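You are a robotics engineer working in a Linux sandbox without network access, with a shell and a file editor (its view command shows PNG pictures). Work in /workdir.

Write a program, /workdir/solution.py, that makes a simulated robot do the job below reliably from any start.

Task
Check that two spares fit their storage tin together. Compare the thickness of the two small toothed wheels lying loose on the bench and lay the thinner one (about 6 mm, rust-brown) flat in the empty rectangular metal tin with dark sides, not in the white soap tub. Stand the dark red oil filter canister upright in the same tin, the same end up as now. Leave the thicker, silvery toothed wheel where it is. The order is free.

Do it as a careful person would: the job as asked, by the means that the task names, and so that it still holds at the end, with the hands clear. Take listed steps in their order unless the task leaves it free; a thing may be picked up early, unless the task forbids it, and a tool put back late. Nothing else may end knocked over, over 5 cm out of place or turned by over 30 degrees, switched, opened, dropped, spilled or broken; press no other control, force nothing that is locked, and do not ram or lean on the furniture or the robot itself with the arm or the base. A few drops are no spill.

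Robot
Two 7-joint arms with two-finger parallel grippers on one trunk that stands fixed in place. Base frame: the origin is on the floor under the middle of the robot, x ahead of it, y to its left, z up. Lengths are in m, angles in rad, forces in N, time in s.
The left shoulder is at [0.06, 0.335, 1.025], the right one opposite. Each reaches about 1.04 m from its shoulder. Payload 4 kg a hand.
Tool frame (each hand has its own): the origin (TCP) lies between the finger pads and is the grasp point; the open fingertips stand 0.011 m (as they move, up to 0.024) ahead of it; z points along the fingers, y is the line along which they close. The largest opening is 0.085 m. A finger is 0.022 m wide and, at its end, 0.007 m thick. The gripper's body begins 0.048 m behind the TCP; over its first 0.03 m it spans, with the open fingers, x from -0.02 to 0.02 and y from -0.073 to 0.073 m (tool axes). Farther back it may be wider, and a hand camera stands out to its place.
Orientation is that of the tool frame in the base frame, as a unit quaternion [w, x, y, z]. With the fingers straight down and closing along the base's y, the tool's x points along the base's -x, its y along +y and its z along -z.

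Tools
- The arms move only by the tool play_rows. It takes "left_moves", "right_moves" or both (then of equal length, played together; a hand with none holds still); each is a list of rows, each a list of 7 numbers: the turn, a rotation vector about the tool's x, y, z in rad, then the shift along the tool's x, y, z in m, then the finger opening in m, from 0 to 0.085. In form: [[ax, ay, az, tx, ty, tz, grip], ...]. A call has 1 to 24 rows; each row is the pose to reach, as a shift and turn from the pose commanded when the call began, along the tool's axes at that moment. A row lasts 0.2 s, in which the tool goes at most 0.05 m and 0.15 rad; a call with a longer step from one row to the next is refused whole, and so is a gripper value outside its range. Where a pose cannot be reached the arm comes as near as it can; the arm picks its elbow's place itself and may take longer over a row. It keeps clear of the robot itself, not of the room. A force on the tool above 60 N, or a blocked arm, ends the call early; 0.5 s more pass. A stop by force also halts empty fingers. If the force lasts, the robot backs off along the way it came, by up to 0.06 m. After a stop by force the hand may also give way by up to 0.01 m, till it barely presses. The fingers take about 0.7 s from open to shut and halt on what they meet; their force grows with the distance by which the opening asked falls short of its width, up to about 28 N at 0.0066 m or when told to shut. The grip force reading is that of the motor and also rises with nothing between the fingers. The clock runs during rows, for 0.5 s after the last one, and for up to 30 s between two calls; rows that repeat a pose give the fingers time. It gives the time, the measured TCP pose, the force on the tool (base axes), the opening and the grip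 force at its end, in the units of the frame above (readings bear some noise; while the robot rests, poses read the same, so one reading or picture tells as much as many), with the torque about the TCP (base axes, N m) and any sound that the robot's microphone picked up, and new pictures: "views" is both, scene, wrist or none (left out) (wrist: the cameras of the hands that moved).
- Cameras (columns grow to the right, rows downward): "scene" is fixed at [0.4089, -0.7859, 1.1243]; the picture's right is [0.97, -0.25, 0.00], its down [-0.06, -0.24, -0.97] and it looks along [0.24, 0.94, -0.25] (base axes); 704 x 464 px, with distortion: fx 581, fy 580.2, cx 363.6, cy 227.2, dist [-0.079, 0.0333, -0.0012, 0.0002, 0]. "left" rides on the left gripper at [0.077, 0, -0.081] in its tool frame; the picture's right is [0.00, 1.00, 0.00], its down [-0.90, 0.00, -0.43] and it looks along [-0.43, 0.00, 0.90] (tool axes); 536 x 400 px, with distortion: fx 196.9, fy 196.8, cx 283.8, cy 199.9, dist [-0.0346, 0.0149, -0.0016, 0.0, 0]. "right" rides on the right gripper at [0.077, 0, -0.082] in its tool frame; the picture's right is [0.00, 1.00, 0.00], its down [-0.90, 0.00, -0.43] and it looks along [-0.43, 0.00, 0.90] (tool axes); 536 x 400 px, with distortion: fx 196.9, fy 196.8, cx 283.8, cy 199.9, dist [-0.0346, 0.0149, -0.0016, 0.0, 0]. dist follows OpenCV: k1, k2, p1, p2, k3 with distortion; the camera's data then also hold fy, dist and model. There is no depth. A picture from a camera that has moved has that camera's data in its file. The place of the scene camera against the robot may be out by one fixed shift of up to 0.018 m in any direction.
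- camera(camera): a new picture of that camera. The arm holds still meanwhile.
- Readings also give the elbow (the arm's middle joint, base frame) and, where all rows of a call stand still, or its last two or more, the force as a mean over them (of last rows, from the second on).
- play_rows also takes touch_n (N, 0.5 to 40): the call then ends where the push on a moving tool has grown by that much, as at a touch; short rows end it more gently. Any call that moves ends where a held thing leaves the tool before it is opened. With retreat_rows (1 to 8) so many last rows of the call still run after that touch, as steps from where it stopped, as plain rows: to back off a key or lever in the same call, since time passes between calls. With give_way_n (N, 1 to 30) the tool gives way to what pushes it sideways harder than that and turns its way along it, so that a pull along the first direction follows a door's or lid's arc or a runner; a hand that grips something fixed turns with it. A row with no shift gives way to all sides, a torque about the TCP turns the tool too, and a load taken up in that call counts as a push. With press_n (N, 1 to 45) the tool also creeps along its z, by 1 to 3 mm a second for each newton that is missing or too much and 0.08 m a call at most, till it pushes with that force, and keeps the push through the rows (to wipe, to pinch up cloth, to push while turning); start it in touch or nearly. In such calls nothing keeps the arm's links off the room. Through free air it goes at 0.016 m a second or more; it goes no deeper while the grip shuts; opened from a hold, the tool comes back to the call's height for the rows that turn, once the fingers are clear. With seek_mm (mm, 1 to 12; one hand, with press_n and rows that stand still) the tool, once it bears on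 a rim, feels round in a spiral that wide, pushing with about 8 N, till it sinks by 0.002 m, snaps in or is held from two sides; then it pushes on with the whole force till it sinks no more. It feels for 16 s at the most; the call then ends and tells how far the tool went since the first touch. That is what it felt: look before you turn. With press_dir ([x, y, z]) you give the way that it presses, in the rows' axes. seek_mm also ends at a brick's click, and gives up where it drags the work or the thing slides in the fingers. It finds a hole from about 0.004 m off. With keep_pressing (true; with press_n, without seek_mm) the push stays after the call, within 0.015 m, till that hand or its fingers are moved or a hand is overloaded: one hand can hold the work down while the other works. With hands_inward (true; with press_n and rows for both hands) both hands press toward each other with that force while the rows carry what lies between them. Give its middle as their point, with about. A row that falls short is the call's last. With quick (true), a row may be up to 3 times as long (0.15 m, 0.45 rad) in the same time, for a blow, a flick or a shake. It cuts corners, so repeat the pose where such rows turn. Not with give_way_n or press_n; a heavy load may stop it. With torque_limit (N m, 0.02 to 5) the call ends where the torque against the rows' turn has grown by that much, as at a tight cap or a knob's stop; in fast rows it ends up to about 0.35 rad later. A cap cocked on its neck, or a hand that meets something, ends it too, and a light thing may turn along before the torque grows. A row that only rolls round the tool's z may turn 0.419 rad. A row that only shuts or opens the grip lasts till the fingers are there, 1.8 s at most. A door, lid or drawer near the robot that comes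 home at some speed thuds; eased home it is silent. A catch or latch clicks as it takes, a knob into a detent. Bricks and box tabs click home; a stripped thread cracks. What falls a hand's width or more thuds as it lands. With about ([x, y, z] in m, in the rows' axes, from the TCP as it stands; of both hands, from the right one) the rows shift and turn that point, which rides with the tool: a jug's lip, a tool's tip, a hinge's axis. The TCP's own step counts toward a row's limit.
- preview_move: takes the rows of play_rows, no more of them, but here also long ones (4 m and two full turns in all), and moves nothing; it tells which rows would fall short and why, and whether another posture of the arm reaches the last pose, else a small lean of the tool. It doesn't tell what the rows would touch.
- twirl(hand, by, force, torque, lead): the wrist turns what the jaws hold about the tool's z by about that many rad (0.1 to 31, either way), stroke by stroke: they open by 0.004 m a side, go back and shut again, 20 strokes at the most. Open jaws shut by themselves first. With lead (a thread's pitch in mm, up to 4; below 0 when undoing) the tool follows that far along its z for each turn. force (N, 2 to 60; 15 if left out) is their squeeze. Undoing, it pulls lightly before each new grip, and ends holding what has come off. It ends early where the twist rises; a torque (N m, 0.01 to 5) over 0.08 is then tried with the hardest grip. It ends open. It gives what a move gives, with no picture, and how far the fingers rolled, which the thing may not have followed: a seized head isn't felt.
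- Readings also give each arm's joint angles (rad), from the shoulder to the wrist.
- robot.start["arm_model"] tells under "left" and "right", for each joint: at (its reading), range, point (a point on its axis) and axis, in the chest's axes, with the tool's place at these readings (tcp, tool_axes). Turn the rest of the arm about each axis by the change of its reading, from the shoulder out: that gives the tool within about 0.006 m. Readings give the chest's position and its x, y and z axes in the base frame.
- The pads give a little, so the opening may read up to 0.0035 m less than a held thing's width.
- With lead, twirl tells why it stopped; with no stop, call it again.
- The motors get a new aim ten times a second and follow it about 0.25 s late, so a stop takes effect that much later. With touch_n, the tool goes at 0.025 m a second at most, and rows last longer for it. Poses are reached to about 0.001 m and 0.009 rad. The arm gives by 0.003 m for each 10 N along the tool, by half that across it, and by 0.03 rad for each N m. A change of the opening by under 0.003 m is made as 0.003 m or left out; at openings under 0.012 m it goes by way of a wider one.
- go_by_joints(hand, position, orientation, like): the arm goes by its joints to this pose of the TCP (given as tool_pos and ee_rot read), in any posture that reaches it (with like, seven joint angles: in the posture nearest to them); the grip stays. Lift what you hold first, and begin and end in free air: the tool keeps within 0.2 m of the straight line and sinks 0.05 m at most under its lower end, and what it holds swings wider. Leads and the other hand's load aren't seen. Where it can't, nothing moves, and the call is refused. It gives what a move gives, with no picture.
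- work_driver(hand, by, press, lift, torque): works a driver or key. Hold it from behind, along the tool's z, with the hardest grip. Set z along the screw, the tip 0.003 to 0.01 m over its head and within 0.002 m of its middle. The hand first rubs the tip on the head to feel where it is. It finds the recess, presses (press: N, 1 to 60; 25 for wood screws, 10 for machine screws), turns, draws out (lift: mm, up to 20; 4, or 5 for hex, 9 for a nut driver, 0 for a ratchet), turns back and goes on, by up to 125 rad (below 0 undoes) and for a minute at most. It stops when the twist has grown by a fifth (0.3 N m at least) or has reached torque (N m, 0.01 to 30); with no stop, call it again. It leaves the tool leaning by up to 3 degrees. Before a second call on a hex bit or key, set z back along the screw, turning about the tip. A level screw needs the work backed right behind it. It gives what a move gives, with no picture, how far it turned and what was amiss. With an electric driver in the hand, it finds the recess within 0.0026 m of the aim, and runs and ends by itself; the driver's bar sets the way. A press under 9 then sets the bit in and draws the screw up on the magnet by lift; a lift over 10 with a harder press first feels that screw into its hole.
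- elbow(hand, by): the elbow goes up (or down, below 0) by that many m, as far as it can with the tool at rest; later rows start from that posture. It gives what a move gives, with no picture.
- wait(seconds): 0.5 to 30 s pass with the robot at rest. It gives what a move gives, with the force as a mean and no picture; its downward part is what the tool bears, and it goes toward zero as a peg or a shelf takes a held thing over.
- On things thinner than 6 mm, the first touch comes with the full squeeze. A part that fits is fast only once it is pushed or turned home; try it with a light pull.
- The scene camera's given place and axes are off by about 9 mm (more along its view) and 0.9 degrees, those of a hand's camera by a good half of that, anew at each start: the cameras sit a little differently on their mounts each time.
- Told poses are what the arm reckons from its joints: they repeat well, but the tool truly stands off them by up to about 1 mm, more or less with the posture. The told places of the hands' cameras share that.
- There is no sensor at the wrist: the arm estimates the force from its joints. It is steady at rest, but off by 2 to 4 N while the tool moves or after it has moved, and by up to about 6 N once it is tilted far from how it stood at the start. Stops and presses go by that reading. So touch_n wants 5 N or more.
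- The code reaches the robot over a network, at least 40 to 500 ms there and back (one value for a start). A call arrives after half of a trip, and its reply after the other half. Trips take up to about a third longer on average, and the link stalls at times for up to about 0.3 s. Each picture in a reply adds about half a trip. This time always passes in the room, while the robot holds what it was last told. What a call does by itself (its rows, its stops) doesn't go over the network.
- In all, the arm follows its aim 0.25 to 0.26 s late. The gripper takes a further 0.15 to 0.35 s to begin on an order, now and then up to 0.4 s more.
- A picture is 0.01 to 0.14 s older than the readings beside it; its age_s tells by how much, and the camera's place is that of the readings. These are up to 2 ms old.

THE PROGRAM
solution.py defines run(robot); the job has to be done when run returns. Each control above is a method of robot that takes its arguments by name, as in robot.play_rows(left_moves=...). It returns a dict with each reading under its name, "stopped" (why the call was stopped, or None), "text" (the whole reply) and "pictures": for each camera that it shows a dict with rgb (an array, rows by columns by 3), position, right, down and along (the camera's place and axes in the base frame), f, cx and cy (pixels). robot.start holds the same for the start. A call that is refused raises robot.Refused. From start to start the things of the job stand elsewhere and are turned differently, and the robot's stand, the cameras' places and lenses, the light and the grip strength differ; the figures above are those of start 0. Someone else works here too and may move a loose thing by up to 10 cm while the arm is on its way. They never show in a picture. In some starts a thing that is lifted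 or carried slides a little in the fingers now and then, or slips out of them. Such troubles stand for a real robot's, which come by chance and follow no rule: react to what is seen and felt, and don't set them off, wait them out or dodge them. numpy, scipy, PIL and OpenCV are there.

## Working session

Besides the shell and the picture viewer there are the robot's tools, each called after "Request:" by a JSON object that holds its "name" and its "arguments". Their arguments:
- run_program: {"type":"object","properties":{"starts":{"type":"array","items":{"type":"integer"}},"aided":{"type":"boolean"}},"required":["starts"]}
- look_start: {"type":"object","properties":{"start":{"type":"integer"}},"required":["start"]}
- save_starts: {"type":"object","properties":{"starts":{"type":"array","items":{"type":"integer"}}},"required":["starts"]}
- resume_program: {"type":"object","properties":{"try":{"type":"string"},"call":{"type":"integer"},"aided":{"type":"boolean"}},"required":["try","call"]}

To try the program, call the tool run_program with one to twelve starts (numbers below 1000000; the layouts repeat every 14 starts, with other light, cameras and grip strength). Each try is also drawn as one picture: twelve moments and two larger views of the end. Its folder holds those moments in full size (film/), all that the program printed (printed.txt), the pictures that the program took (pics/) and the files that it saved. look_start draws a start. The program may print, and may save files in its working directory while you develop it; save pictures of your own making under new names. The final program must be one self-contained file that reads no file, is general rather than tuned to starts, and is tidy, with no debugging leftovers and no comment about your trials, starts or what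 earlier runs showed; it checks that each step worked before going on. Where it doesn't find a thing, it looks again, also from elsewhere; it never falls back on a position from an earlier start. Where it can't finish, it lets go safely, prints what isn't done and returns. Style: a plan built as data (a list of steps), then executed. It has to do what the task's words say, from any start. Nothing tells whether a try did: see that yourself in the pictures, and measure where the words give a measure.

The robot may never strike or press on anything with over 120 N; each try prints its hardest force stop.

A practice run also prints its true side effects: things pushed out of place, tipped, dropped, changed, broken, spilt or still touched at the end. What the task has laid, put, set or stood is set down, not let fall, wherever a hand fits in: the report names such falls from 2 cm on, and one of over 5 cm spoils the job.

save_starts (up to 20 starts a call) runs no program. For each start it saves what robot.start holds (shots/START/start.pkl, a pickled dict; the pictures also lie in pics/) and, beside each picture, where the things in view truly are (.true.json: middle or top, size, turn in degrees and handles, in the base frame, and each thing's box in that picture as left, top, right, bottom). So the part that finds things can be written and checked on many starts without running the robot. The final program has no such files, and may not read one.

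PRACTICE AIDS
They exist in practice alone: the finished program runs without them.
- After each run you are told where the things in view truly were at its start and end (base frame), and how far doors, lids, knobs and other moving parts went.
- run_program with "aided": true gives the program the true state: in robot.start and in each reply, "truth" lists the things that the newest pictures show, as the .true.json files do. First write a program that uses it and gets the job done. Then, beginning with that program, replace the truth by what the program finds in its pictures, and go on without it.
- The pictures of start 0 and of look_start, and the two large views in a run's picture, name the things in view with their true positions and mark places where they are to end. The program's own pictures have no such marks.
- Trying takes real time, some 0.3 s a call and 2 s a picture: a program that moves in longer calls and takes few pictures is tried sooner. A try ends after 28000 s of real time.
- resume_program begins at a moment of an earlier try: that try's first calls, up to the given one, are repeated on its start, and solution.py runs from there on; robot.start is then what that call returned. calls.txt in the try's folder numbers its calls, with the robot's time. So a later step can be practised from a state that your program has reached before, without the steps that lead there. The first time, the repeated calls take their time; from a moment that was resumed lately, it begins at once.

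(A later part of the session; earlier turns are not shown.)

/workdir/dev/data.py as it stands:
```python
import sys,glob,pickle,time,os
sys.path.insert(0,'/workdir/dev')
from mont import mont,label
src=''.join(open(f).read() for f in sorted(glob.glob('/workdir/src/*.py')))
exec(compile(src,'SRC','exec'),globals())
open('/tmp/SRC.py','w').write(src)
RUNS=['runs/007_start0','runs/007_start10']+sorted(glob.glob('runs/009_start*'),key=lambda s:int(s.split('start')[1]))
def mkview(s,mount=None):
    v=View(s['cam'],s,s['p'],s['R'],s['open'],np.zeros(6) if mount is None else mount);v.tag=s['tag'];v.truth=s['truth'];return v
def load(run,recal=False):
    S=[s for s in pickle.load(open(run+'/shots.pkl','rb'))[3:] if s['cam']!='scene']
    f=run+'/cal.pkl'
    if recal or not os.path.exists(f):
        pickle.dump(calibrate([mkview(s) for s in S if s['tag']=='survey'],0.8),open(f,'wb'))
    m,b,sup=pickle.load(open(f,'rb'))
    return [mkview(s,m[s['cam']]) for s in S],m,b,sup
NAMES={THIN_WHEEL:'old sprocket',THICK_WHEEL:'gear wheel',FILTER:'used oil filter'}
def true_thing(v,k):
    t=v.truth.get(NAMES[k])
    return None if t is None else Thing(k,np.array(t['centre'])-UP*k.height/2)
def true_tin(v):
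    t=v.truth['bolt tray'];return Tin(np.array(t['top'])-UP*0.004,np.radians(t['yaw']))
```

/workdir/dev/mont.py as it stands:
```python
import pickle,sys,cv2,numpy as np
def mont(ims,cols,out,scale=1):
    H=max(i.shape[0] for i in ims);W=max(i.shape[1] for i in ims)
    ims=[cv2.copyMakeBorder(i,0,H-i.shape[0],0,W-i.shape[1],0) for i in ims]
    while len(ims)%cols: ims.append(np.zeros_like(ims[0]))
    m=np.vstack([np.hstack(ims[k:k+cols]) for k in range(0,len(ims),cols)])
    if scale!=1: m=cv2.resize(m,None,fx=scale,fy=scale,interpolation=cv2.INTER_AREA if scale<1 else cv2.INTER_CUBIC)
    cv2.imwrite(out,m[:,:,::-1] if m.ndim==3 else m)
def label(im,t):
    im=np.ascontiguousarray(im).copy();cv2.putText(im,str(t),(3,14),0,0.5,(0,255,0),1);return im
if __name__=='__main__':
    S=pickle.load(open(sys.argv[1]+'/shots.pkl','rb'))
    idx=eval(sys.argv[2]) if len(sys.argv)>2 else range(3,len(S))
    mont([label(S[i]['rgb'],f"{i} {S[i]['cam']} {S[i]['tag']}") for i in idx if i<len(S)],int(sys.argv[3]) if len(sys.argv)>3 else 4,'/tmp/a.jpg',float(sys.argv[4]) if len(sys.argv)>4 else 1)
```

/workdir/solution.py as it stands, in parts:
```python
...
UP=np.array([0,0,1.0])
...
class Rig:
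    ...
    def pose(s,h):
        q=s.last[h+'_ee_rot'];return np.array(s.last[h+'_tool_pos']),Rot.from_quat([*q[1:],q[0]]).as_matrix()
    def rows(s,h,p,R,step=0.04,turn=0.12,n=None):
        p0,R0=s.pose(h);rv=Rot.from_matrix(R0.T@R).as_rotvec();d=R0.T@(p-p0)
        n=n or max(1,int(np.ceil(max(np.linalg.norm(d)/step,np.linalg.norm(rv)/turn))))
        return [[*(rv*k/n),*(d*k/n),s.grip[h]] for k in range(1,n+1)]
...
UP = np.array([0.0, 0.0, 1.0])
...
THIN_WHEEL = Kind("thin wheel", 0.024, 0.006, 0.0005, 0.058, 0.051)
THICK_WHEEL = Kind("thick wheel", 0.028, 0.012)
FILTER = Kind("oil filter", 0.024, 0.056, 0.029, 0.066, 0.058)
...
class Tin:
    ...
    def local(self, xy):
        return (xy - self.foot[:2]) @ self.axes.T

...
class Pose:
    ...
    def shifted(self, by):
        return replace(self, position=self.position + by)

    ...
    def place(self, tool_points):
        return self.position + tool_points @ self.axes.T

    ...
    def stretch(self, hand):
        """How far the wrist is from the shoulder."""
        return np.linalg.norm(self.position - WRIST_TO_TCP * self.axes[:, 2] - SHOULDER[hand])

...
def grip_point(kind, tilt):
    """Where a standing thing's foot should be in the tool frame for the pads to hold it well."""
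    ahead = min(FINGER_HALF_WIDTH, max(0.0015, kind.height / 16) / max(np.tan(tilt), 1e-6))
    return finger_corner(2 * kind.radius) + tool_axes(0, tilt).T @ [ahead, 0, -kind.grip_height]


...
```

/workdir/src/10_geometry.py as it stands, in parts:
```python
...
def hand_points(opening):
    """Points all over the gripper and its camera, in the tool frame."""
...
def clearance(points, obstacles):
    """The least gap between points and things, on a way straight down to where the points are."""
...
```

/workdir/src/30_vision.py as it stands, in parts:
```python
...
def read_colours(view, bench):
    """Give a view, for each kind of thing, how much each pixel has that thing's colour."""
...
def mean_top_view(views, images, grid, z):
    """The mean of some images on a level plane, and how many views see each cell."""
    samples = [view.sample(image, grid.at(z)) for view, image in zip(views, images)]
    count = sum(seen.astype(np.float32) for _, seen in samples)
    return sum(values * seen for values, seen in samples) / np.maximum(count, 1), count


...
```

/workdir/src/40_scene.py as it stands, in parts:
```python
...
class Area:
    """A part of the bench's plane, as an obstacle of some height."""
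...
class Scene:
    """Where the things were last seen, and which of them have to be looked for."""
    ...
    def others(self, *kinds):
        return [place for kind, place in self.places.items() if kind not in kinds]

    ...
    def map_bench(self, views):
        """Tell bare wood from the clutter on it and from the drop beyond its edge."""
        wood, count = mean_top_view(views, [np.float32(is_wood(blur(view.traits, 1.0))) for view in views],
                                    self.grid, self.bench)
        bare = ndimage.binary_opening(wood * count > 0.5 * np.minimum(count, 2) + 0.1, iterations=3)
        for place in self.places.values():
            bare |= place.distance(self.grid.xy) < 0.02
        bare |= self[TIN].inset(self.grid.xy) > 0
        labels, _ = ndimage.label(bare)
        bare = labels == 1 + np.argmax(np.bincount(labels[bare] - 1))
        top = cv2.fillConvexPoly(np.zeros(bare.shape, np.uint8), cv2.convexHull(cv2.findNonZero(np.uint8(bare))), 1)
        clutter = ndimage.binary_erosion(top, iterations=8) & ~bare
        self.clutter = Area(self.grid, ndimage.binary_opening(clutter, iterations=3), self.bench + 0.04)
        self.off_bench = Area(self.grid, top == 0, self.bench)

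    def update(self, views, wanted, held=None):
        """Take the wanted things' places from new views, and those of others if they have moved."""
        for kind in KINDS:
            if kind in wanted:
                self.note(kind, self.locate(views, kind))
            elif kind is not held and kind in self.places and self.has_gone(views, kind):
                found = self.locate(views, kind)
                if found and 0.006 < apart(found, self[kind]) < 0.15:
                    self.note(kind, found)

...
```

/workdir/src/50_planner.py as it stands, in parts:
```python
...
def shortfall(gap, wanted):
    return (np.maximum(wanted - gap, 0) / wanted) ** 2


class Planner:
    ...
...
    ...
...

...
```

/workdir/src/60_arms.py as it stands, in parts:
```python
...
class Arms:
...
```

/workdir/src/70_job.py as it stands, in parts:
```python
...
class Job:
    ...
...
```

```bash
                      and np.linalg.norm(tried.position - pose.position) < 0.03 for other, tried in self.failed)
        turn = pose.yaw - bearing(hand, pose.position)
        return (max(stretch - EASY_REACH, 0) / 0.03) ** 2 + 0.2 * turn ** 2 + 0.75 * pose.tilt ** 2 + 2 * repeats

    def judged(self, hand, pose, opening, obstacles, best, cost=0.0):
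        """The better of a choice and a new pose, which has to keep clear of the obstacles."""
        cost += self.strain(hand, pose)
        if cost < best.cost:
            gap = clearance(pose.place(hand_points(opening)), obstacles)
            cost += 3 * shortfall(gap, 0.012) + 10 * shortfall(gap, 0.003) if gap > 0.001 else np.inf
        return Choice(cost, hand, pose) if cost < best.cost else best

    def opening(self, kind):
        """How wide the fingers go down round a thing: hardly wider than it inside the tin."""
        return kind.release + 0.003 if self.scene.in_tin(kind) else kind.approach

    def stance(self, hand, tilt, kind, foot, held, opening):
        """The best pose in which the point held of the tool frame is at a thing's foot."""
        obstacles = self.scene.others(kind) + [self.scene.clutter]
        best = Choice()
        for turn in sorted(np.linspace(-WIDEST_TURN, WIDEST_TURN, 31), key=abs):
            best = self.judged(hand, Pose.putting(held, foot, bearing(hand, foot) + turn, tilt), opening, obstacles, best)
        return best

    def stance_in_tin(self, hand, tilt, kind, held):
        """The best pose to set a thing down in the tin, clear of the walls and the other spare."""
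        tin = self.scene[TIN]
        other = FILTER if kind is THIN_WHEEL else THIN_WHEEL
        room = slack_beside(tin.local(self.scene[other].foot[:2])) if self.scene.in_tin(other) else ROOM_LEFT
        obstacles = self.scene.others(kind, TIN) + [self.scene.clutter]
        straight = bearing(hand, tin.foot)
        fingers = Pose.putting(held, tin.spot(np.zeros(2)), tin.yaw, tilt).place(hand_points(2 * kind.radius))
        fingers = tin.local(fingers[fingers[:, 2] < tin.top + 0.001, :2])
        best = Choice()
        for turn in np.radians(np.arange(0, 360, 3)):
            yaw = straight + wrapped(tin.yaw + turn - straight)
            if abs(yaw - straight) > WIDEST_TURN:
                continue
            slack = np.minimum(WALL_SLACK, room)
            if len(fingers):
                turned = fingers @ Tin(tin.foot, turn).axes
                beside = np.minimum(TIN_INNER - turned.max(0) - SPOTS, TIN_INNER + turned.min(0) + SPOTS)
                slack = np.minimum(slack, beside.min(1))
            merit = slack + 0.05 * room + 0.02 * WALL_SLACK
            for end in (SPOTS[:, 0] > 0, SPOTS[:, 0] < 0):
                spot = np.argmax(np.where(end, merit, -1))
                if slack[spot] > 0.0005:
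                    pose = Pose.putting(held, tin.spot(SPOTS[spot]), yaw, tilt)
                    best = self.judged(hand, pose, kind.release, obstacles, best, 6 * shortfall(slack[spot], 0.005))
        return best

    def free_spot(self, kind):
        """A spot of bare bench that both hands get at easily."""
        scene, cells = self.scene, self.scene.grid.xy[::5, ::5].reshape(-1, 2)
        gaps = np.min([area.distance(cells) for area in scene.others(kind) + [scene.clutter, scene.off_bench]], axis=0)
        gaps[scene[TIN].inset(cells) > 0] = 0
        reach = np.max([np.linalg.norm(cells - shoulder[:2], axis=1) for shoulder in SHOULDER.values()], axis=0)
        return np.append(cells[np.argmin(reach + 2 * shortfall(gaps, 0.08))], scene.bench)

    def transfer(self, kind):
        """The best way to get a thing into the tin: at one go, or by way of a free spot."""
        foot, spot = self.scene[kind].foot, self.free_spot(kind)
        direct, to_spot, from_spot = [], [], []
        for hand in SIDE:
            for tilt in TILTS:
                held = grip_point(kind, tilt)
                pick = self.stance(hand, tilt, kind, foot, held, self.opening(kind))
                on_spot = self.stance(hand, tilt, kind, spot, held, kind.approach)
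                place = self.stance_in_tin(hand, tilt, kind, held)
                direct.append(Transfer(pick.cost + place.cost, pick))
                to_spot.append(Transfer(pick.cost + on_spot.cost, pick, spot))
                from_spot.append(on_spot.cost + place.cost)
        relay = cheapest(to_spot, Transfer())
        return cheapest(direct + [replace(relay, cost=relay.cost + min(from_spot) + 2)], Transfer())

    def way(self, hand, kind, held, start, goal):
        """The poses by which to carry a thing: low, over the bench and round what stands on it."""
        scene = self.scene
        tall = [thing for thing in scene.others(kind) if thing.top > scene.bench + TIN_HEIGHT + 0.005]
        low = [thing for thing in scene.others(kind, TIN) if not scene.in_tin(thing.kind)]
        aside = np.cross(UP, goal.position - start.position)
        aside /= max(np.linalg.norm(aside), 0.05)
        over = UP * (FILTER.height - TIN_HEIGHT)
        ways = [[goal], [start.shifted(over).within_reach(hand), goal.shifted(over).within_reach(hand), goal]]
        ways += [[start.toward(goal, part).shifted(aside * offset), goal]
                 for part in (0.2, 0.5, 0.8) for offset in np.linspace(-0.18, 0.18, 12)]

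        def cost(way):
            poses = [a.toward(b, part) for a, b in zip([start] + way, way) for part in np.linspace(0, 1, 16)]
            if max(pose.stretch(hand) for pose in poses) > FULL_REACH + 0.003:
                return np.inf
            feet = np.array([pose.place(held) for pose in poses])
            load = held + CIRCLE[::4] @ start.axes[:2] * kind.radius
            body = np.concatenate([hand_points(2 * kind.radius)[::5], load])
            risk = 30 * shortfall(np.array([clearance(pose.place(body), tall) for pose in poses]), 0.012)
            risk += 10 * (feet[:, 2] > feet[0, 2] + 0.01)
            for area, weight in [(scene.off_bench, 30), (scene.clutter, 10)] + [(thing, 2) for thing in low]:
                risk += weight * shortfall(area.distance(feet[:, :2]), kind.radius + 0.015)
            return np.linalg.norm(np.diff(feet, axis=0), axis=1) @ (1 + risk[1:])

        return min(ways, key=cost)
E
cat > src/60_arms.py <<'E'


# ------------------------------------------------------------------ moving the arms

MOST_ROWS = 24
TOUCH = 6.0     # N


class Trouble(Exception):
    """A step went otherwise than planned; a fresh look and another try may mend it."""


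class Arms:
    """The robot's controls, in terms of poses."""

    def __init__(self, robot):
        self.robot = robot
        self.readings = dict(robot.start)
        self.grip = dict.fromkeys(SIDE, WIDE_OPEN)

    def frame(self, hand):
        w, x, y, z = self.readings[f"{hand}_ee_rot"]
        return np.array(self.readings[f"{hand}_tool_pos"]), Rotation.from_quat([x, y, z, w]).as_matrix()

    def pose(self, hand):
        position, axes = self.frame(hand)
        yaw = np.arctan2(axes[0, 1], -axes[1, 1])
        return Pose(position, yaw, np.arctan2(axes[:, 2] @ heading(yaw), -axes[2, 2]))

    def opening(self, hand):
        return self.readings[f"{hand}_opening"]

    def play(self, rows, **options):
        """Play rows for some hands; gives why the call was stopped, if it was."""
        moves = {f"{hand}_moves": np.array(rows[hand], float).tolist() for hand in rows}
        try:
            self.readings.update(self.robot.play_rows(**moves, **options))
        except self.robot.Refused as refusal:
            raise Trouble(f"a move was refused: {refusal}") from refusal
        return self.readings["stopped"]

    def row(self, hand, pose):
        position, axes = self.frame(hand)
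        turn = Rotation.from_matrix(axes.T @ pose.axes).as_rotvec()
        shift = (pose.within_reach(hand, FULL_REACH + 0.003).position - position) @ axes
        return [*turn, *shift, self.grip[hand]]

    def move(self, goals, step=0.04, **options):
        """Take hands straight to poses, by at most step a row; gives why that was stopped, if it was."""
        for _ in range(4):
            starts = {hand: self.pose(hand) for hand in goals}
            count = 1 + int(max(max(np.linalg.norm(goal.position - starts[hand].position) / step,
                                    np.hypot(goal.yaw - starts[hand].yaw, goal.tilt - starts[hand].tilt) / 0.12)
                                for hand, goal in goals.items()))
            parts = np.minimum(np.arange(1, count + 3) / count, 1)
            stopped = self.play({hand: [self.row(hand, starts[hand].toward(goal, part)) for part in parts[:MOST_ROWS]]
                                 for hand, goal in goals.items()}, **options)
            if stopped or count < MOST_ROWS:
                break
        return stopped

    def miss(self, hand, goal):
        """How far a hand is from a pose, counting a turn by what it does 0.1 m from the TCP."""
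        position, axes = self.frame(hand)
        turn = Rotation.from_matrix(axes.T @ goal.axes).magnitude()
        return max(np.linalg.norm(position - goal.position), 0.1 * turn)

    def set_grip(self, hand, opening):
        self.grip[hand] = opening
        self.play({hand: [[0, 0, 0, 0, 0, 0, opening]] * 2})

    def turn_cameras_outward(self):
        """Roll each hand that faces the robot half round, the way that unwinds its wrist."""
        rows = {}
        for hand, side in SIDE.items():
            roll = wrapped(self.pose(hand).yaw)
            if abs(roll) > np.pi / 2:
                way = -side * (1 if self.readings[f"{hand}_joint angles"][6] > 0 else -1)
                roll = way * (way * roll % (2 * np.pi))
            rows[hand] = [[0, 0, part * roll, 0, 0, 0, WIDE_OPEN] for part in np.linspace(0, 1, 13)[1:]]
        self.play(rows)

    def view(self, hand, mount):
        self.readings.update(self.robot.camera(camera=hand))
        return View(hand, self.readings["pictures"][hand], *self.frame(hand), self.opening(hand), mount)
E
cat > src/70_job.py <<'E'


# ------------------------------------------------------------------ the job

# Camera places for looking the bench over: x, y of the left and of the right camera, height
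# over the bench, and the hands' yaw and tilt.  The second round looks from elsewhere.
SURVEYS = (((0.72, 0.22, -0.22, 0.33, 0.0, 0.38), (0.78, 0.33, -0.15, 0.26, 0.79, 0.21),
            (0.78, 0.22, -0.22, 0.24, 0.0, 0.63), (0.78, 0.15, -0.33, 0.26, -0.79, 0.28)),
           ((0.62, 0.36, -0.12, 0.27, 0.3, 0.45), (0.80, 0.42, -0.42, 0.27, 0.0, 0.55),
            (0.62, 0.12, -0.36, 0.27, -0.3, 0.45), (0.84, 0.14, -0.14, 0.25, 0.0, 0.6)))
PARKED = {hand: Pose(np.array([0.45, 0.45 * side, 1.05]), 0.0, 0.35) for hand, side in SIDE.items()}
SQUEEZE = 0.008         # how much narrower than a thing the fingers are told to shut


@dataclass
class Load:
    """What a hand holds: its foot in the tool frame, and where its outline showed at first."""
    hand: str
    kind: Kind
    foot: np.ndarray
    shown: np.ndarray = None


class Job:
    def __init__(self, robot):
        self.arms = Arms(robot)
        self.scene = Scene()
        self.planner = Planner(self.scene)
        self.mounts = {hand: np.zeros(6) for hand in SIDE}
        self.survey_views = []
        self.load = None
        self.thickness = {}
        self.inspected = False

    # -------------------------------------------------------------- moving

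    def go(self, hand, goal, step=0.04, within=0.004):
        """Take a hand straight to a pose, and make sure that it got there."""
        for _ in range(3):
            self.check_stop(self.arms.move({hand: goal}, step))
            if self.arms.miss(hand, goal) < within:
                return
        if self.arms.miss(hand, goal) > max(within, 0.003):
            self.planner.failed.append((hand, goal))
            raise Trouble(f"the {hand} arm fell short of a pose")

    def check_stop(self, stopped, touching=False):
        load = self.load
        if load and ("left the tool" in (stopped or "")
                     or self.arms.opening(load.hand) < 2 * load.kind.radius - 0.005):
            pose = self.arms.pose(load.hand)
            self.scene[load.kind].foot = np.append(pose.place(load.foot)[:2], self.scene.bench)
            self.let_go()
            raise Trouble(f"the {load.kind.name} slipped out of the fingers")
        if stopped and not touching:
            raise Trouble(f"a move was stopped: {stopped}")

    def touch_down(self, hand, goal):
        """Lower a hand till it meets something near a pose; gives how far over the pose that was."""
        for height, step in ((0.005, 0.005), (-0.006, 0.001)):
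            stopped = self.arms.move({hand: goal.shifted(UP * height)}, step, touch_n=TOUCH)
            self.check_stop(stopped, touching=True)
            if stopped:
                break
        return self.arms.pose(hand).position[2] - goal.position[2]

    def rise(self, hand):
        """Take an empty hand up and away from the things, and open it."""
        start = self.arms.pose(hand)
        for height, step in ((0.07, 0.01), (TRAVEL_HEIGHT, 0.03)):
            if self.arms.pose(hand).position[2] < self.scene.bench + height - 0.02:
                self.arms.move({hand: start.at_height(self.scene.bench + height)}, step)
        self.arms.grip[hand] = WIDE_OPEN

    def travel(self, hand, goal):
        """Take an empty hand to a pose over the things, with the other hand out of its way."""
        for other in SIDE:
            if other != hand and self.arms.miss(other, PARKED[other]) > 0.03:
                self.rise(other)
                self.arms.move({other: PARKED[other]})
        self.go(hand, goal.within_reach(hand), within=0.02)

    def park(self):
        for hand in SIDE:
            self.rise(hand)
        self.arms.move(PARKED)

    def parked(self):
        return all(self.arms.miss(hand, PARKED[hand]) < 0.05 for hand in SIDE)

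    def facing_outward(self):
        return all(abs(self.arms.pose(hand).yaw) < 2.7 for hand in SIDE)

    # -------------------------------------------------------------- looking

    def view(self, hand):
        view = self.arms.view(hand, self.mounts[hand])
        read_colours(view, self.scene.bench)
        return view

    def views_of(self, point):
        """Two views of a point from either side, by the hand that is nearer or already at work."""
        hand = min(SIDE, key=lambda hand: np.linalg.norm(point - SHOULDER[hand])
                   + 0.06 * (self.arms.miss(hand, PARKED[hand]) < 0.03))
        yaw, views = bearing(hand, point), []
        for side in (-0.06, 0.06):
            camera = point - 0.045 * heading(yaw) + side * heading(yaw + np.pi / 2)
            camera[2] = self.scene.bench + 0.235
            self.travel(hand, Pose.putting(CAMERA_IN_TOOL, camera, yaw, 0.62))
            views.append(self.view(hand))
        return views

    def survey(self):
        """Look the bench over with both hands, and learn from it how their cameras are mounted."""
        views = []
        for x, left, right, height, yaw, tilt in SURVEYS[len(self.survey_views) // 8 % 2]:
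            cameras = {"left": [x, left, self.scene.bench + height], "right": [x, right, self.scene.bench + height]}
            self.check_stop(self.arms.move({hand: Pose.putting(CAMERA_IN_TOOL, np.array(camera), yaw, tilt).within_reach(hand)
                                            for hand, camera in cameras.items()}))
            views += [self.view(hand) for hand in SIDE]
        self.survey_views += views
        if self.scene.clutter is None:
            self.mounts, self.scene.bench, support = calibrate(self.survey_views, self.scene.bench)
            for view in self.survey_views:
                read_colours(view, self.scene.bench)
            if min(support.values()) < 60 and len(self.survey_views) < 16:
                raise Trouble("the views overlap too little to tell how the cameras are mounted")
        self.scene.update(views, set(self.scene.missing))
        if self.scene.clutter is None and not self.scene.missing:
            self.scene.map_bench(self.survey_views)

    def find_things(self):
        """Look for what is missing: where it was, and failing that all over the bench."""
        scene = self.scene
        for kind in KINDS:
            if kind in scene.missing and kind in scene.places:
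                self.inspect(kind)
        if scene.missing or scene.clutter is None:
            self.survey()
        if scene.missing:
            raise Trouble("not found: " + ", ".join(kind.name for kind in scene.missing))

    def inspect(self, *kinds):
        """Take a close look at things, and at the tin too if they are in it or near it."""
        views = self.views_of(np.mean([self.scene[kind].middle for kind in kinds], axis=0))
        by_tin = TIN in self.scene.places and apart(self.scene[kinds[0]], self.scene[TIN]) < 0.09
        self.scene.update(views, {*kinds, TIN} if by_tin else kinds)
        return views

    def compare_wheels(self):
        for kind in (THICK_WHEEL, THIN_WHEEL):
            views = self.inspect(kind)
            if kind in self.scene.missing:
                raise Trouble(f"the {kind.name} is not where it was")
            self.thickness[kind] = wheel_thickness(views, self.scene[kind], self.scene.bench)
        print(f"The brown wheel is about {1000 * self.thickness[THIN_WHEEL]:.0f} mm thick, "
              f"the silvery one about {1000 * self.thickness[THICK_WHEEL]:.0f} mm.")

    def brown_wheel_is_thinner(self):
        return self.thickness.get(THIN_WHEEL, np.inf) < self.thickness.get(THICK_WHEEL, 0)

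    def inspect_tin(self):
        self.inspect(THIN_WHEEL, FILTER)
        self.inspected = not self.scene.missing

    # -------------------------------------------------------------- handling

    def aim(self, hand, kind, pose, tolerance):
        """Look at a thing from where the hand is, and give the pose shifted along with it."""
        before = self.scene[kind]
        self.scene.update([self.view(hand)], {kind})
        if kind in self.scene.missing or apart(self.scene[kind], before) > tolerance:
            raise Trouble(f"the {kind.name} is not where it was")
        return pose.shifted((self.scene[kind].foot - before.foot) * [1, 1, 0])

    def pick(self, kind, hand, pose):
        """Go down round a thing, looking at it on the way, then grip it and lift it."""
        bench, opening = self.scene.bench, self.planner.opening(kind)
        self.arms.grip[hand] = opening
        self.travel(hand, pose.at_height(bench + TRAVEL_HEIGHT + 0.02))
        pose = self.aim(hand, kind, pose, 0.008)
        self.go(hand, pose.shifted(UP * (0.066 - kind.grip_height)).within_reach(hand, FULL_REACH), within=0.001)
        pose = self.aim(hand, kind, pose, 0.005)
        self.inspected = False
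        if kind is THIN_WHEEL:
            # The fingers lengthen as they shut, so feel the surface and back off by that much.
            corners = pose.place(np.array([finger_corner(opening), finger_corner(2 * kind.radius)]))
            touching = pose.shifted(UP * (self.scene[kind].foot[2] - corners[0, 2]))
            self.go(hand, touching.shifted(UP * 0.035), step=0.02, within=0.001)
            off = self.touch_down(hand, touching)
            if abs(off) < 0.0035:
                pose = pose.shifted(UP * off)
                self.go(hand, pose, within=0.001)
        else:
            self.check_stop(self.arms.move({hand: pose}, 0.005, touch_n=TOUCH), touching=True)
        if self.arms.miss(hand, pose) > 0.003:
            self.scene.missing.add(kind)
            self.planner.failed.append((hand, pose))
            raise Trouble(f"the fingers did not get down round the {kind.name}")
        self.aim(hand, kind, pose, 0.004)
        self.arms.set_grip(hand, 2 * kind.radius - SQUEEZE)
        self.load = Load(hand, kind, self.arms.pose(hand).local(self.scene[kind].foot) * [1, 0, 1])
        self.check_stop(None)
        self.watch_load()
        self.go(hand, self.carrying(self.arms.pose(hand)), step=0.01)
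        self.watch_load()

    def carrying(self, pose):
        """A pose, at the height at which the load clears the tin's rim."""
        return pose.shifted(UP * (self.scene.bench + CARRY_HEIGHT - pose.place(self.load.foot)[2]))

    def watch_load(self):
        """See whether the load has slid in the fingers; gives the view, with the load left out."""
        load = self.load
        view, pose = self.view(load.hand), self.arms.pose(load.hand)
        self.check_stop(None)
        thing = Thing(load.kind, pose.place(load.foot))
        fit = fit_thing([view], thing, leeway=IN_HAND[load.kind], yaw=pose.yaw)
        if fit and fit.match > 0.5:
            shown = pose.local(fit.foot)
            if load.shown is None:
                load.shown = shown
            elif np.linalg.norm(shown - load.shown) > 0.0018:
                load.foot, load.shown = load.foot + shown - load.shown, shown
        view.hide(ring_points(thing, [(height, load.kind.radius + 0.002) for height in (0, load.kind.height)]))
        return view

    def carry(self, goal):
        load = self.load
        start = self.arms.pose(load.hand)
        for pose in self.planner.way(load.hand, load.kind, load.foot, start, self.carrying(goal)):
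            self.go(load.hand, pose, step=0.02, within=0.001 if pose.position[2] > 0 else 0.004)

    def let_go(self):
        hand, kind = self.load.hand, self.load.kind
        self.load = None
        self.scene.missing.add(kind)
        self.arms.set_grip(hand, kind.release)
        self.rise(hand)

    def set_down(self, goal):
        """Lower the load, and let go if it came to rest at the height expected; else lift it again."""
        hand, kind = self.load.hand, self.load.kind
        if self.touch_down(hand, goal) > 0.0045:
            self.planner.failed.append((hand, goal))
            self.go(hand, self.carrying(goal), step=0.01)
            return False
        self.scene[kind].foot = goal.place(self.load.foot)
        self.let_go()
        return True

    def set_down_in_tin(self):
        """Carry the load over the tin, see the tin from there, and set the load down in it."""
        load, scene = self.load, self.scene
        tilt, seen_from = self.arms.pose(load.hand).tilt, None
        for _ in range(8):
            goal = self.planner.stance_in_tin(load.hand, tilt, load.kind, load.foot).pose
            if goal is None:
                break
            self.carry(goal)
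            if seen_from and self.arms.miss(load.hand, seen_from) < 0.008:
                if self.set_down(goal):
                    return
            scene.update([self.watch_load()], {TIN}, held=load.kind)
            if TIN in scene.missing:
                break
            seen_from = self.arms.pose(load.hand)
        raise Trouble(f"the {load.kind.name} could not be set down in the tin")

    def set_down_on_bench(self, spot):
        load = self.load
        tilt = self.arms.pose(load.hand).tilt
        goal = self.planner.stance(load.hand, tilt, load.kind, spot, load.foot, load.kind.release).pose
        if goal is not None:
            self.carry(goal)
        if goal is None or not self.set_down(goal):
            raise Trouble(f"the {load.kind.name} could not be set down on the bench")

    def put_in_tin(self, kind):
        transfer = self.planner.transfer(kind)
        if transfer.cost == np.inf:
            raise Trouble(f"no hand can take the {kind.name} to the tin")
        self.pick(kind, transfer.pick.hand, transfer.pick.pose)
        if transfer.spot is None:
            self.set_down_in_tin()
        else:
            self.set_down_on_bench(transfer.spot)

    def wheel_in_tin(self):
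        """Whether the thin wheel lies flat in the tin, with room beside it for the filter."""
        scene = self.scene
        if not scene.in_tin(THIN_WHEEL):
            return False
        return self.filter_in_tin() or slack_beside(scene[TIN].local(scene[THIN_WHEEL].foot[:2])).max() > 0.0015

    def filter_in_tin(self):
        scene = self.scene
        return (scene.in_tin(FILTER) and np.linalg.norm(scene[FILTER].foot - scene[THIN_WHEEL].foot)
                > FILTER.radius + THIN_WHEEL.radius - 0.003)

    def back_off(self):
        """Set down whatever is held, on the bench if that can be done, and raise the hands."""
        if self.load:
            with suppress(Trouble):
                self.set_down_on_bench(self.planner.free_spot(self.load.kind))
        if self.load:
            with suppress(Trouble):
                pose = self.arms.pose(self.load.hand)
                self.touch_down(self.load.hand, pose.shifted(UP * (self.scene.bench - pose.place(self.load.foot)[2])))
        if self.load:
            self.let_go()
        for hand in SIDE:
            self.rise(hand)


# ------------------------------------------------------------------ the plan

@dataclass
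class Step:
    """Something to bring about, how to tell that it holds, and how often to try."""
    aim: str
    holds: Callable[[], bool]
    act: Callable[[], None]
    tries: int


def make_plan(job):
    return [
        Step("turn the hand cameras outward", job.facing_outward, job.arms.turn_cameras_outward, 2),
        Step("find the tin, both wheels and the filter",
             lambda: job.scene.clutter is not None and not job.scene.missing, job.find_things, 60),
        Step("see that the brown wheel is the thinner one", job.brown_wheel_is_thinner, job.compare_wheels, 4),
        Step("lay the thin wheel flat in the tin", job.wheel_in_tin, partial(job.put_in_tin, THIN_WHEEL), 25),
        Step("stand the filter upright in the tin", job.filter_in_tin, partial(job.put_in_tin, FILTER), 25),
        Step("see both in the tin together", lambda: job.inspected, job.inspect_tin, 6),
        Step("take the hands clear", job.parked, job.park, 2),
    ]


def run(robot):
    """Work on the first step that does not hold, until all hold or one has run out of tries."""
    job = Job(robot)
    plan = make_plan(job)
    while (step := next((step for step in plan if not step.holds()), None)) and step.tries > 0:
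        step.tries -= 1
        try:
            step.act()
        except Trouble as trouble:
            print(f"Trying to {step.aim}: {trouble}.")
            job.back_off()
    if step is None:
        print("The thin wheel and the oil filter fit in the tin together.")
        return
    job.park()
    print("Not done: " + "; ".join(step.aim for step in plan if not step.holds()) + ".")
E
python - <<'E'
s=open('/workdir/src/10_geometry.py').read()
s=s.replace('''from dataclasses import dataclass, field, replace
from functools import lru_cache
from itertools import combinations
''','''from contextlib import suppress
from dataclasses import dataclass, field, replace
from functools import lru_cache, partial
from itertools import combinations
from typing import Callable
''')
open('/workdir/src/10_geometry.py','w').write(s)
E
grep -h " w " runs/009_start*/printed.txt | cut -c1-220 | sed 's/array//g' | head -30
```

```text
  w 0.048 rel (([  1.,  -1., -21.]), 0) (([  1.,   0., -20.]), 0) (([  1.,  -0., -21.]), 0) dz -0.2 held 11.4
  w 0.0471 rel (([  1.,  -0., -23.]), 0) (([  0.,   0., -24.]), 1) (([  1.,  -0., -24.]), 0) dz 0.6 held 11.0
  w 0.0471 rel (([  0.,   0., -19.]), 0) (([ -0.,  -0., -21.]), 2) (([  1.,  -0., -20.]), 0) dz 1.4 held 14.4
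  w 0.0467 rel (([  2.,  -1., -23.]), 0) (([  2.,  -1., -28.]), 0) (([  2.,  -1., -28.]), 0) dz 4.4 held 9.1
  w 0.0467 rel (([  0.,  -0., -19.]), 0) (([  1.,  -0., -18.]), 1) (([  0.,  -1., -19.]), 0) dz -0.4 held 11.6
  w 0.0473 rel (([  7.,  -0., -25.]), 0) (([  6.,  -0., -25.]), 0) (([  6.,  -0., -25.]), 0) dz -0.1 held 13.3
  w 0.0476 rel (([  1.,   0., -22.]), 0) (([  1.,   0., -21.]), 0) (([  0.,  -0., -22.]), 0) dz 0.5 held 13.1
  w 0.0472 rel (([  5.,  -0., -24.]), 0) (([  5.,   0., -25.]), 0) (([  5.,  -0., -25.]), 0) dz 0.2 held 11.2
  w 0.0477 rel (([  7.,   1., -20.]), 0) (([  6.,   1., -20.]), 0) (([  7.,   1., -19.]), 0) dz -1.7 held 12.0
  w 0.0477 rel (([  8.,   1., -26.]), 0) (([  8.,   0., -26.]), 1) (([  8.,   1., -26.]), 0) dz 0.6 held 13.3
  w 0.0481 rel (([  7.,  -0., -21.]), 0) (([  7.,  -0., -21.]), 0) (([  8.,  -0., -21.]), 0) dz -0.3 held 16.4
  w 0.0481 rel (([  5.,  -0., -25.]), 0) (([  6.,  -0., -24.]), 1) (([  5.,   0., -25.]), 0) dz -0.1 held 11.9
  w 0.0476 rel (([  7.,  -0., -21.]), 0) (([  7.,  -1., -21.]), 0) (([  7.,  -0., -21.]), 0) dz -0.1 held 14.4
  w 0.0472 rel (([  7.,  -1., -25.]), 0) (([  7.,  -1., -24.]), 0) (([  6.,   0., -25.]), 0) dz -0.2 held 12.3
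  w 0.048 rel (([  1.,   0., -20.]), 0) (([  2.,   0., -20.]), 0) (([  1.,   1., -20.]), 0) dz -0.8 held 14.8
  w 0.0472 rel (([  7.,  -0., -25.]), 0) (([  7.,   0., -25.]), 0) (([  7.,   1., -25.]), 0) dz 0.1 held 13.8
  w 0.0479 rel (([  6.,   1., -21.]), 0) (([  6.,   1., -22.]), 0) (([  5.,   1., -22.]), 0) dz 0.3 held 16.2
  w 0.0473 rel (([  6.,   0., -25.]), 0) (([  6.,   0., -25.]), 0) (([  6.,  -0., -25.]), 0) dz -0.1 held 11.9
  w 0.048 rel (([  0.,  -0., -21.]), 0) (([  1.,   0., -22.]), 1) (([  1.,   0., -21.]), 0) dz -0.2 held 12.8
  w 0.0477 rel (([  7.,   0., -25.]), 0) (([  8.,   1., -25.]), 0) (([  8.,  -1., -25.]), 0) dz -0.2 held 13.1
  w 0.0469 rel (([  4.,  -0., -21.]), 0) (([  4.,  -0., -21.]), 0) (([  4.,   0., -21.]), 0) dz -1.0 held 12.5
  w 0.0479 rel (([  8.,  -1., -25.]), 0) (([  7.,  -0., -26.]), 1) (([  8.,  -1., -26.]), 1) dz 1.2 held 10.9
  w 0.0476 rel (([  2.,  -0., -21.]), 0) (([  3.,  -1., -21.]), 0) (([  2.,  -0., -21.]), 0) dz -0.8 held 14.0
  w 0.0468 rel (([  6.,  -1., -25.]), 0) (([  7.,  -1., -25.]), 0) (([  6.,  -1., -25.]), 0) dz -0.1 held 10.9
```

```bash
cd /workdir; sed -i 's/, within=0.001 if pose.position\[2\] > 0 else 0.004)/, within=0.001)/' src/70_job.py
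cat > dev/wrap.py <<'E'


# ---- dev logging
import pickle as _pk, sys as _sys, time as _time, traceback as _tb, builtins as _bi
_real_run = run
_NAMES = {THIN_WHEEL: 'old sprocket', THICK_WHEEL: 'gear wheel', FILTER: 'used oil filter', TIN: 'tin of bolts'}
def run(robot):
    global print
    log = open('log.txt', 'w'); shots = []; truth = {}; said = []; st = {'t': 0, 'job': None}
    np.set_printoptions(suppress=True, linewidth=200)
    def L(*a): _bi.print('%6.1f' % st['t'], *a, file=log, flush=True)
    def print(*a): L('SAY', *a); said.append(' '.join(map(str, a)))
    def who(): return '/'.join(f.name for f in _tb.extract_stack()[:-2] if f.name not in ('run', '<module>', 'main', 'f', 'go', 'move'))[-70:]
    def note(rep):
        st['t'] = rep['t']
        for t in rep.get('truth') or []: truth[t['name']] = t
    note(robot.start)
    play, view, snote, init = Arms.play, Arms.view, Scene.note, Job.__init__
    def f(self, rows, **o):
        s = play(self, rows, **o); r = self.readings; note(r)
        for h in rows:
            p = self.pose(h)
            L(who(), h, len(rows[h]), np.round(p.position, 4), np.round(np.degrees([p.yaw, p.tilt]), 1), 'w', r[h + '_opening'], 'F', r[h + '_force'], 'str %.3f' % p.stretch(h), ('STOP ' + s[:90]) if s else '', [l for l in r['text'].splitlines() if 'sound' in l or 'short' in l])
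        return s
    Arms.play = f
    def f(self, hand, mount):
        v = view(self, hand, mount); note(self.readings)
        d = dict(self.readings['pictures'][hand]); d.update(cam=hand, tag=who(), truth=dict(truth), p=v.tool_position, R=v.tool_rotation, open=v.opening, mount=np.array(mount), t=st['t'], bench=st['job'].scene.bench)
        d['rgb'] = cv2.imencode('.png', np.asarray(d['rgb']))[1]
        L('VIEW', len(shots), who()); shots.append(d); return v
    Arms.view = f
    def f(self, kind, place):
        snote(self, kind, place); t = truth.get(_NAMES[kind])
        if place is None: L('   MISSING', kind.name, t and (t['centre'], t['tilt'])); return
        L('   SEEN', kind.name, np.round(place.middle, 4), 'match %.2f' % place.match, 'yaw %.1f' % np.degrees(place.yaw) if kind is TIN else 'lean %.0f' % np.degrees(place.lean), t and ('err', np.round((place.middle - t['centre']) * 1000, 1), t['tilt']))
    Scene.note = f
    def f(self, robot): init(self, robot); st['job'] = self
    Job.__init__ = f
    try:
        if '_prepare' in globals(): _prepare(robot, L, truth)
        _real_run(robot)
    except Exception:
        L(_tb.format_exc()); said.append('EXC ' + _tb.format_exc()[-400:])
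    finally:
        _pk.dump(shots, open('shots.pkl', 'wb'))
    short = [s.split(': ', 1)[-1].replace('the thin wheel', 'W').replace('the oil filter', 'F').replace(' out of the fingers', '').replace('is not where it was', 'moved').replace('The brown wheel is about', '').replace(' mm thick, the silvery one about ', '/').replace('The thin wheel and F fit in the tin together.', 'DONE') if not s.startswith(('Not', 'EXC')) else s for s in said]
    _bi.print('t=%.0f views=%d' % (st['t'], len(shots)), ' '.join(short))
E
cat > dev/build.sh <<'E'
#!/bin/bash
cd /workdir
if [ "$1" = final ]; then cat src/*.py > solution.py; else cat src/*.py $@ dev/wrap.py > solution.py; fi
python -c "import ast;ast.parse(open('solution.py').read())" && wc -l solution.py
E
chmod +x dev/build.sh; dev/build.sh
cat > dev/t_plan.py <<'E'
from data import *
for r in RUNS[:14]:
    V,m,b,sup=load(r)
    S=[v for v in V if v.tag=='survey'];t0=time.time()
    for v in S: read_colours(v,b)
    sc=Scene();sc.bench=b;sc.update(S,set(KINDS));sc.map_bench(S);t1=time.time()
    P=Planner(sc);T=P.transfer(THIN_WHEEL);t2=time.time()
    p=T.pick.pose;held=grip_point(THIN_WHEEL,p.tilt);q=P.stance_in_tin(T.pick.hand,p.tilt,THIN_WHEEL,held);t3=time.time()
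    way=P.way(T.pick.hand,THIN_WHEEL,held,p.shifted(UP*0.041),q.pose.shifted(UP*0.037));t4=time.time()
    print(r[9:],[k.name for k in sc.missing],[round(float(np.linalg.norm(sc[k].foot-true_thing(S[-1],k).foot))*1000,1) for k in NAMES],T.pick.hand,round(T.cost,2),T.spot,np.round(np.degrees([p.tilt,p.yaw,q.pose.yaw])),np.round(sc[TIN].local(q.pose.place(held)[:2])*1000),len(way),np.round(np.diff([t0,t1,t2,t3,t4]),2))
    im=np.dstack([mean_top_view(S,[v.rgb[...,c].copy() for v in S],sc.grid,b)[0] for c in range(3)])
    im[sc.clutter.gaps<0]=im[sc.clutter.gaps<0]*0.5+[120,0,0];im[sc.off_bench.gaps<0]=im[sc.off_bench.gaps<0]*0.5+[0,0,120];im=np.ascontiguousarray(np.uint8(im))
    px=lambda x: np.int32((np.array(x)[...,:2]-sc.grid.origin)/0.002)[...,::-1]
    cv2.polylines(im,[px([w.place(held) for w in [p]+way]).copy()],False,(0,255,0));cv2.circle(im,tuple(map(int,px(P.free_spot(THIN_WHEEL)))),12,(255,255,0))
    globals().setdefault('ims',[]).append(label(im[::-1,::-1],r[9:]))
mont(ims,3,'/tmp/a.jpg',0.85)
E
python dev/t_plan.py
```

```text
1450 solution.py
start0 [] [0.7, 1.9, 0.7] right 0.65 None [ 0. 27. 30.] [-21.  -0.] 1 [2.99 0.8  0.02 0.15]
start10 [] [0.7, 1.1, 0.6] right 3.34 None [42.  3. 58.] [-30.   0.] 1 [3.2  0.65 0.01 0.12]
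start2 [] [1.1, 1.7, 1.2] right 2.14 None [39. 15. 51.] [18.  4.] 2 [4.28 0.7  0.01 0.16]
start3 [] [0.7, 2.2, 0.5] left 2.18 None [ 39. -38. -46.] [18. -4.] 2 [3.9  0.75 0.01 0.14]
start4 [] [0.2, 1.6, 0.3] right 1.78 None [42.  4. 13.] [ 15. -12.] 2 [3.6  0.7  0.01 0.15]
start5 [] [1.4, 1.0, 0.3] right 1.07 None [15. -3. 32.] [ 15. -12.] 1 [2.82 0.8  0.01 0.14]
start6 [] [0.6, 0.5, 0.6] right 1.56 None [36.  2. 34.] [ 15. -12.] 2 [5.11 0.72 0.01 0.15]
start7 [] [0.9, 2.2, 0.2] right 1.57 None [18.  8. 41.] [19.  1.] 1 [3.28 0.73 0.01 0.13]
start8 [] [0.2, 1.1, 0.8] right 1.49 None [30. -0. -5.] [-15. -12.] 1 [5.02 0.72 0.01 0.13]
start9 [] [0.8, 1.4, 1.6] right 1.3 None [27. -1. 13.] [-15. -12.] 1 [2.8  0.74 0.02 0.12]
start12 [] [0.8, 1.3, 0.6] left 0.6 None [  0. -29.  -7.] [-21.  -0.] 1 [3.6  0.79 0.02 0.12]
start13 [] [0.5, 1.8, 1.6] right 0.97 None [ 0. -1. 32.] [21.  0.] 2 [3.41 0.84 0.02 0.12]
start14 [] [0.8, 1.6, 1.0] right 0.62 None [ 0.  7. 30.] [-21.  -0.] 1 [3.59 0.74 0.02 0.16]
start15 [] [1.3, 0.9, 1.1] left 1.19 None [ 21. -44.   1.] [ 15. -12.] 1 [3.65 0.73 0.02 0.12]
```

View /tmp/a.jpg

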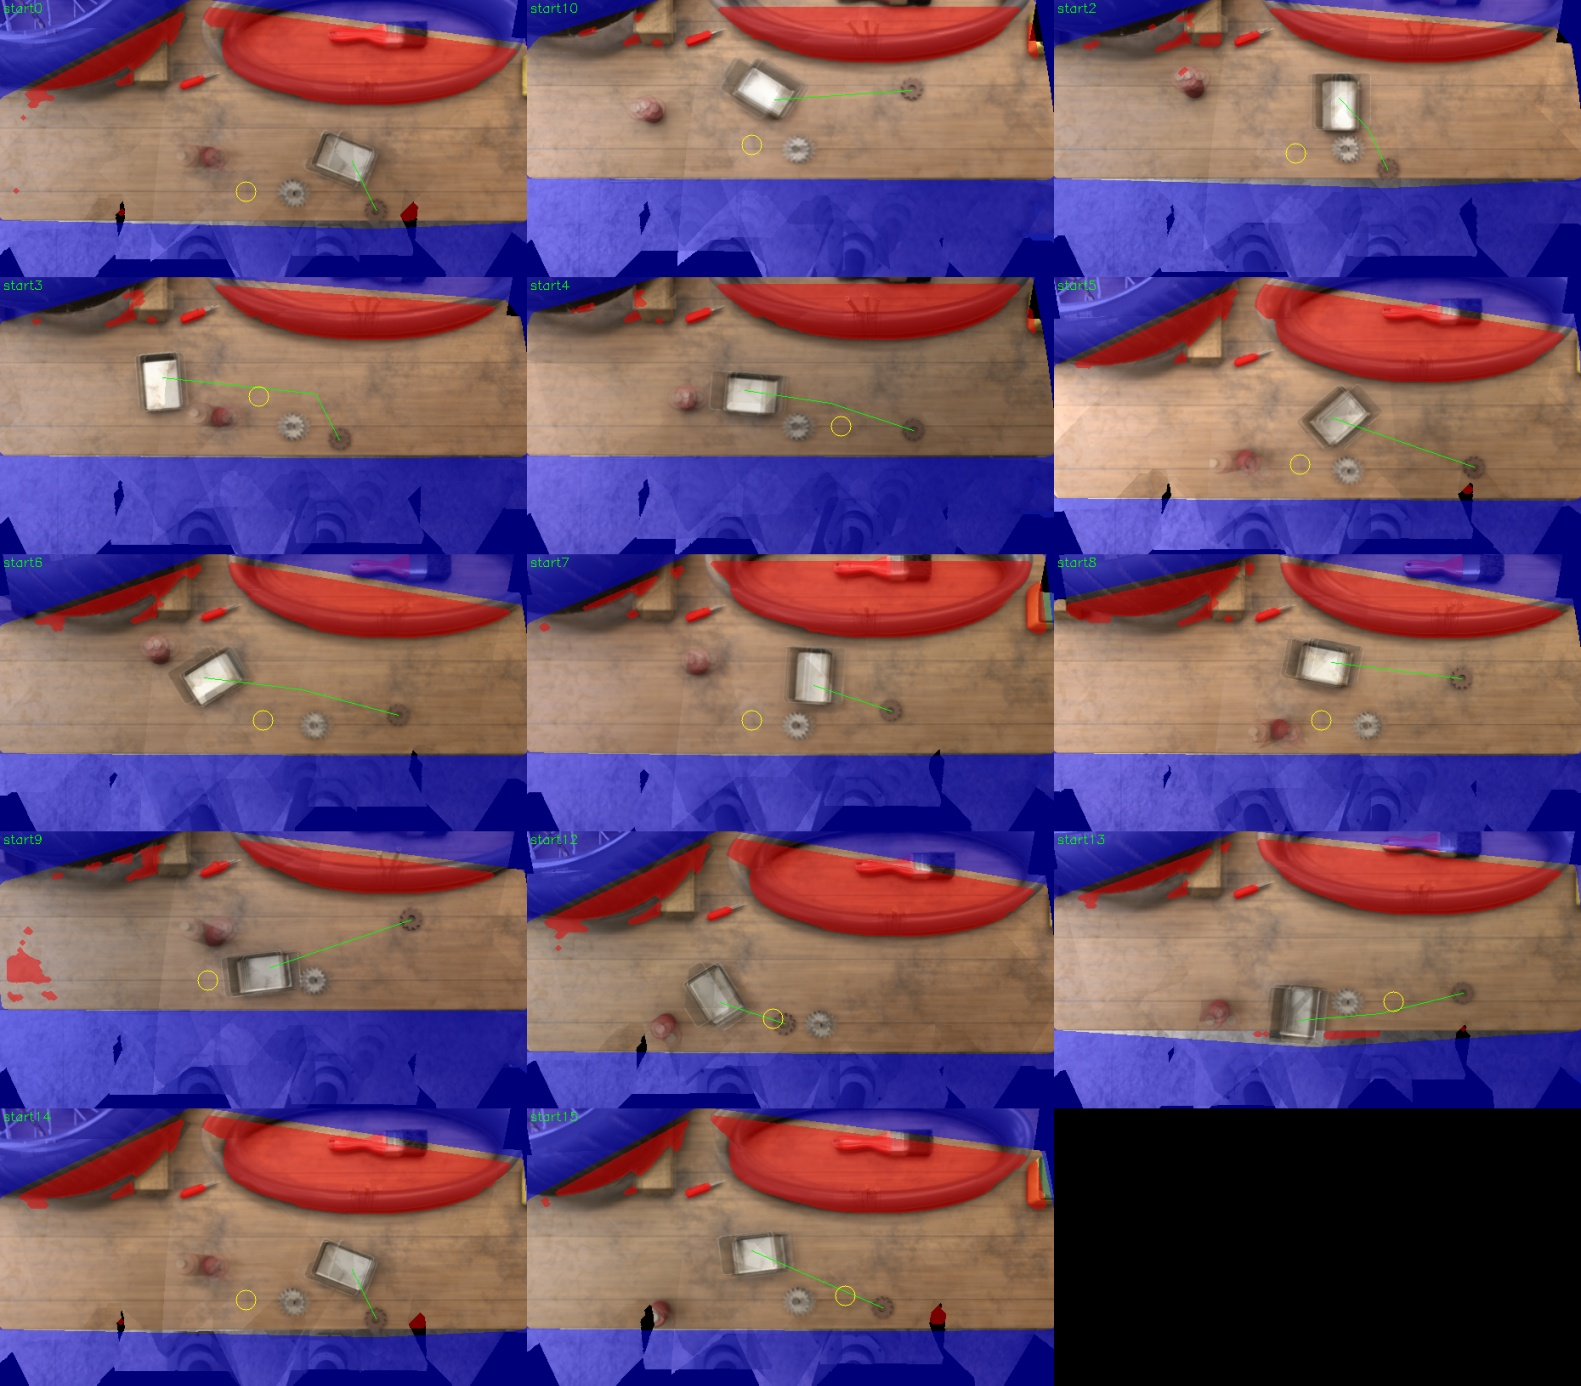

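```bash
cd /workdir; python - <<'E'
s=open('src/40_scene.py').read()
a=s.index("        for place in self.places.values():\n            bare |=");b=s.index("    def update(self")
s=s[:a]+'''        labels, _ = ndimage.label(bare)
        bare = labels == 1 + np.argmax(np.bincount(labels[bare] - 1))
        outline = cv2.convexHull(cv2.findNonZero(np.uint8(bare)))
        top = cv2.fillConvexPoly(np.zeros(bare.shape, np.uint8), outline, 1)
        clutter = ndimage.binary_erosion(top, iterations=8) & ~bare & (count > 0)
        for place in self.places.values():
            clutter &= np.linalg.norm(self.grid.xy - place.foot[:2], axis=-1) > place.kind.radius + 0.035
        self.clutter = Area(self.grid, ndimage.binary_opening(clutter, iterations=3), self.bench + 0.04)
        self.off_bench = Area(self.grid, top == 0, self.bench)

'''+s[b:]
open('src/40_scene.py','w').write(s)
s=open('src/50_planner.py').read()
s=s.replace('''            gap = clearance(pose.place(hand_points(opening)), obstacles)
            cost += 3 * shortfall(gap, 0.012) + 10 * shortfall(gap, 0.003) if gap > 0.001 else np.inf
''','''            points = pose.place(hand_points(opening))
            gap = clearance(points, obstacles)
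            cost += 3 * shortfall(gap, 0.012) + 10 * shortfall(gap, 0.003) if gap > 0.001 else np.inf
            cost += 3 * shortfall(clearance(points, [self.scene.clutter]), 0.012)
''')
s=s.replace("obstacles = self.scene.others(kind) + [self.scene.clutter]","obstacles = self.scene.others(kind)").replace("obstacles = self.scene.others(kind, TIN) + [self.scene.clutter]","obstacles = self.scene.others(kind, TIN)")
open('src/50_planner.py','w').write(s)
E
dev/build.sh
```

```text
1452 solution.py
```

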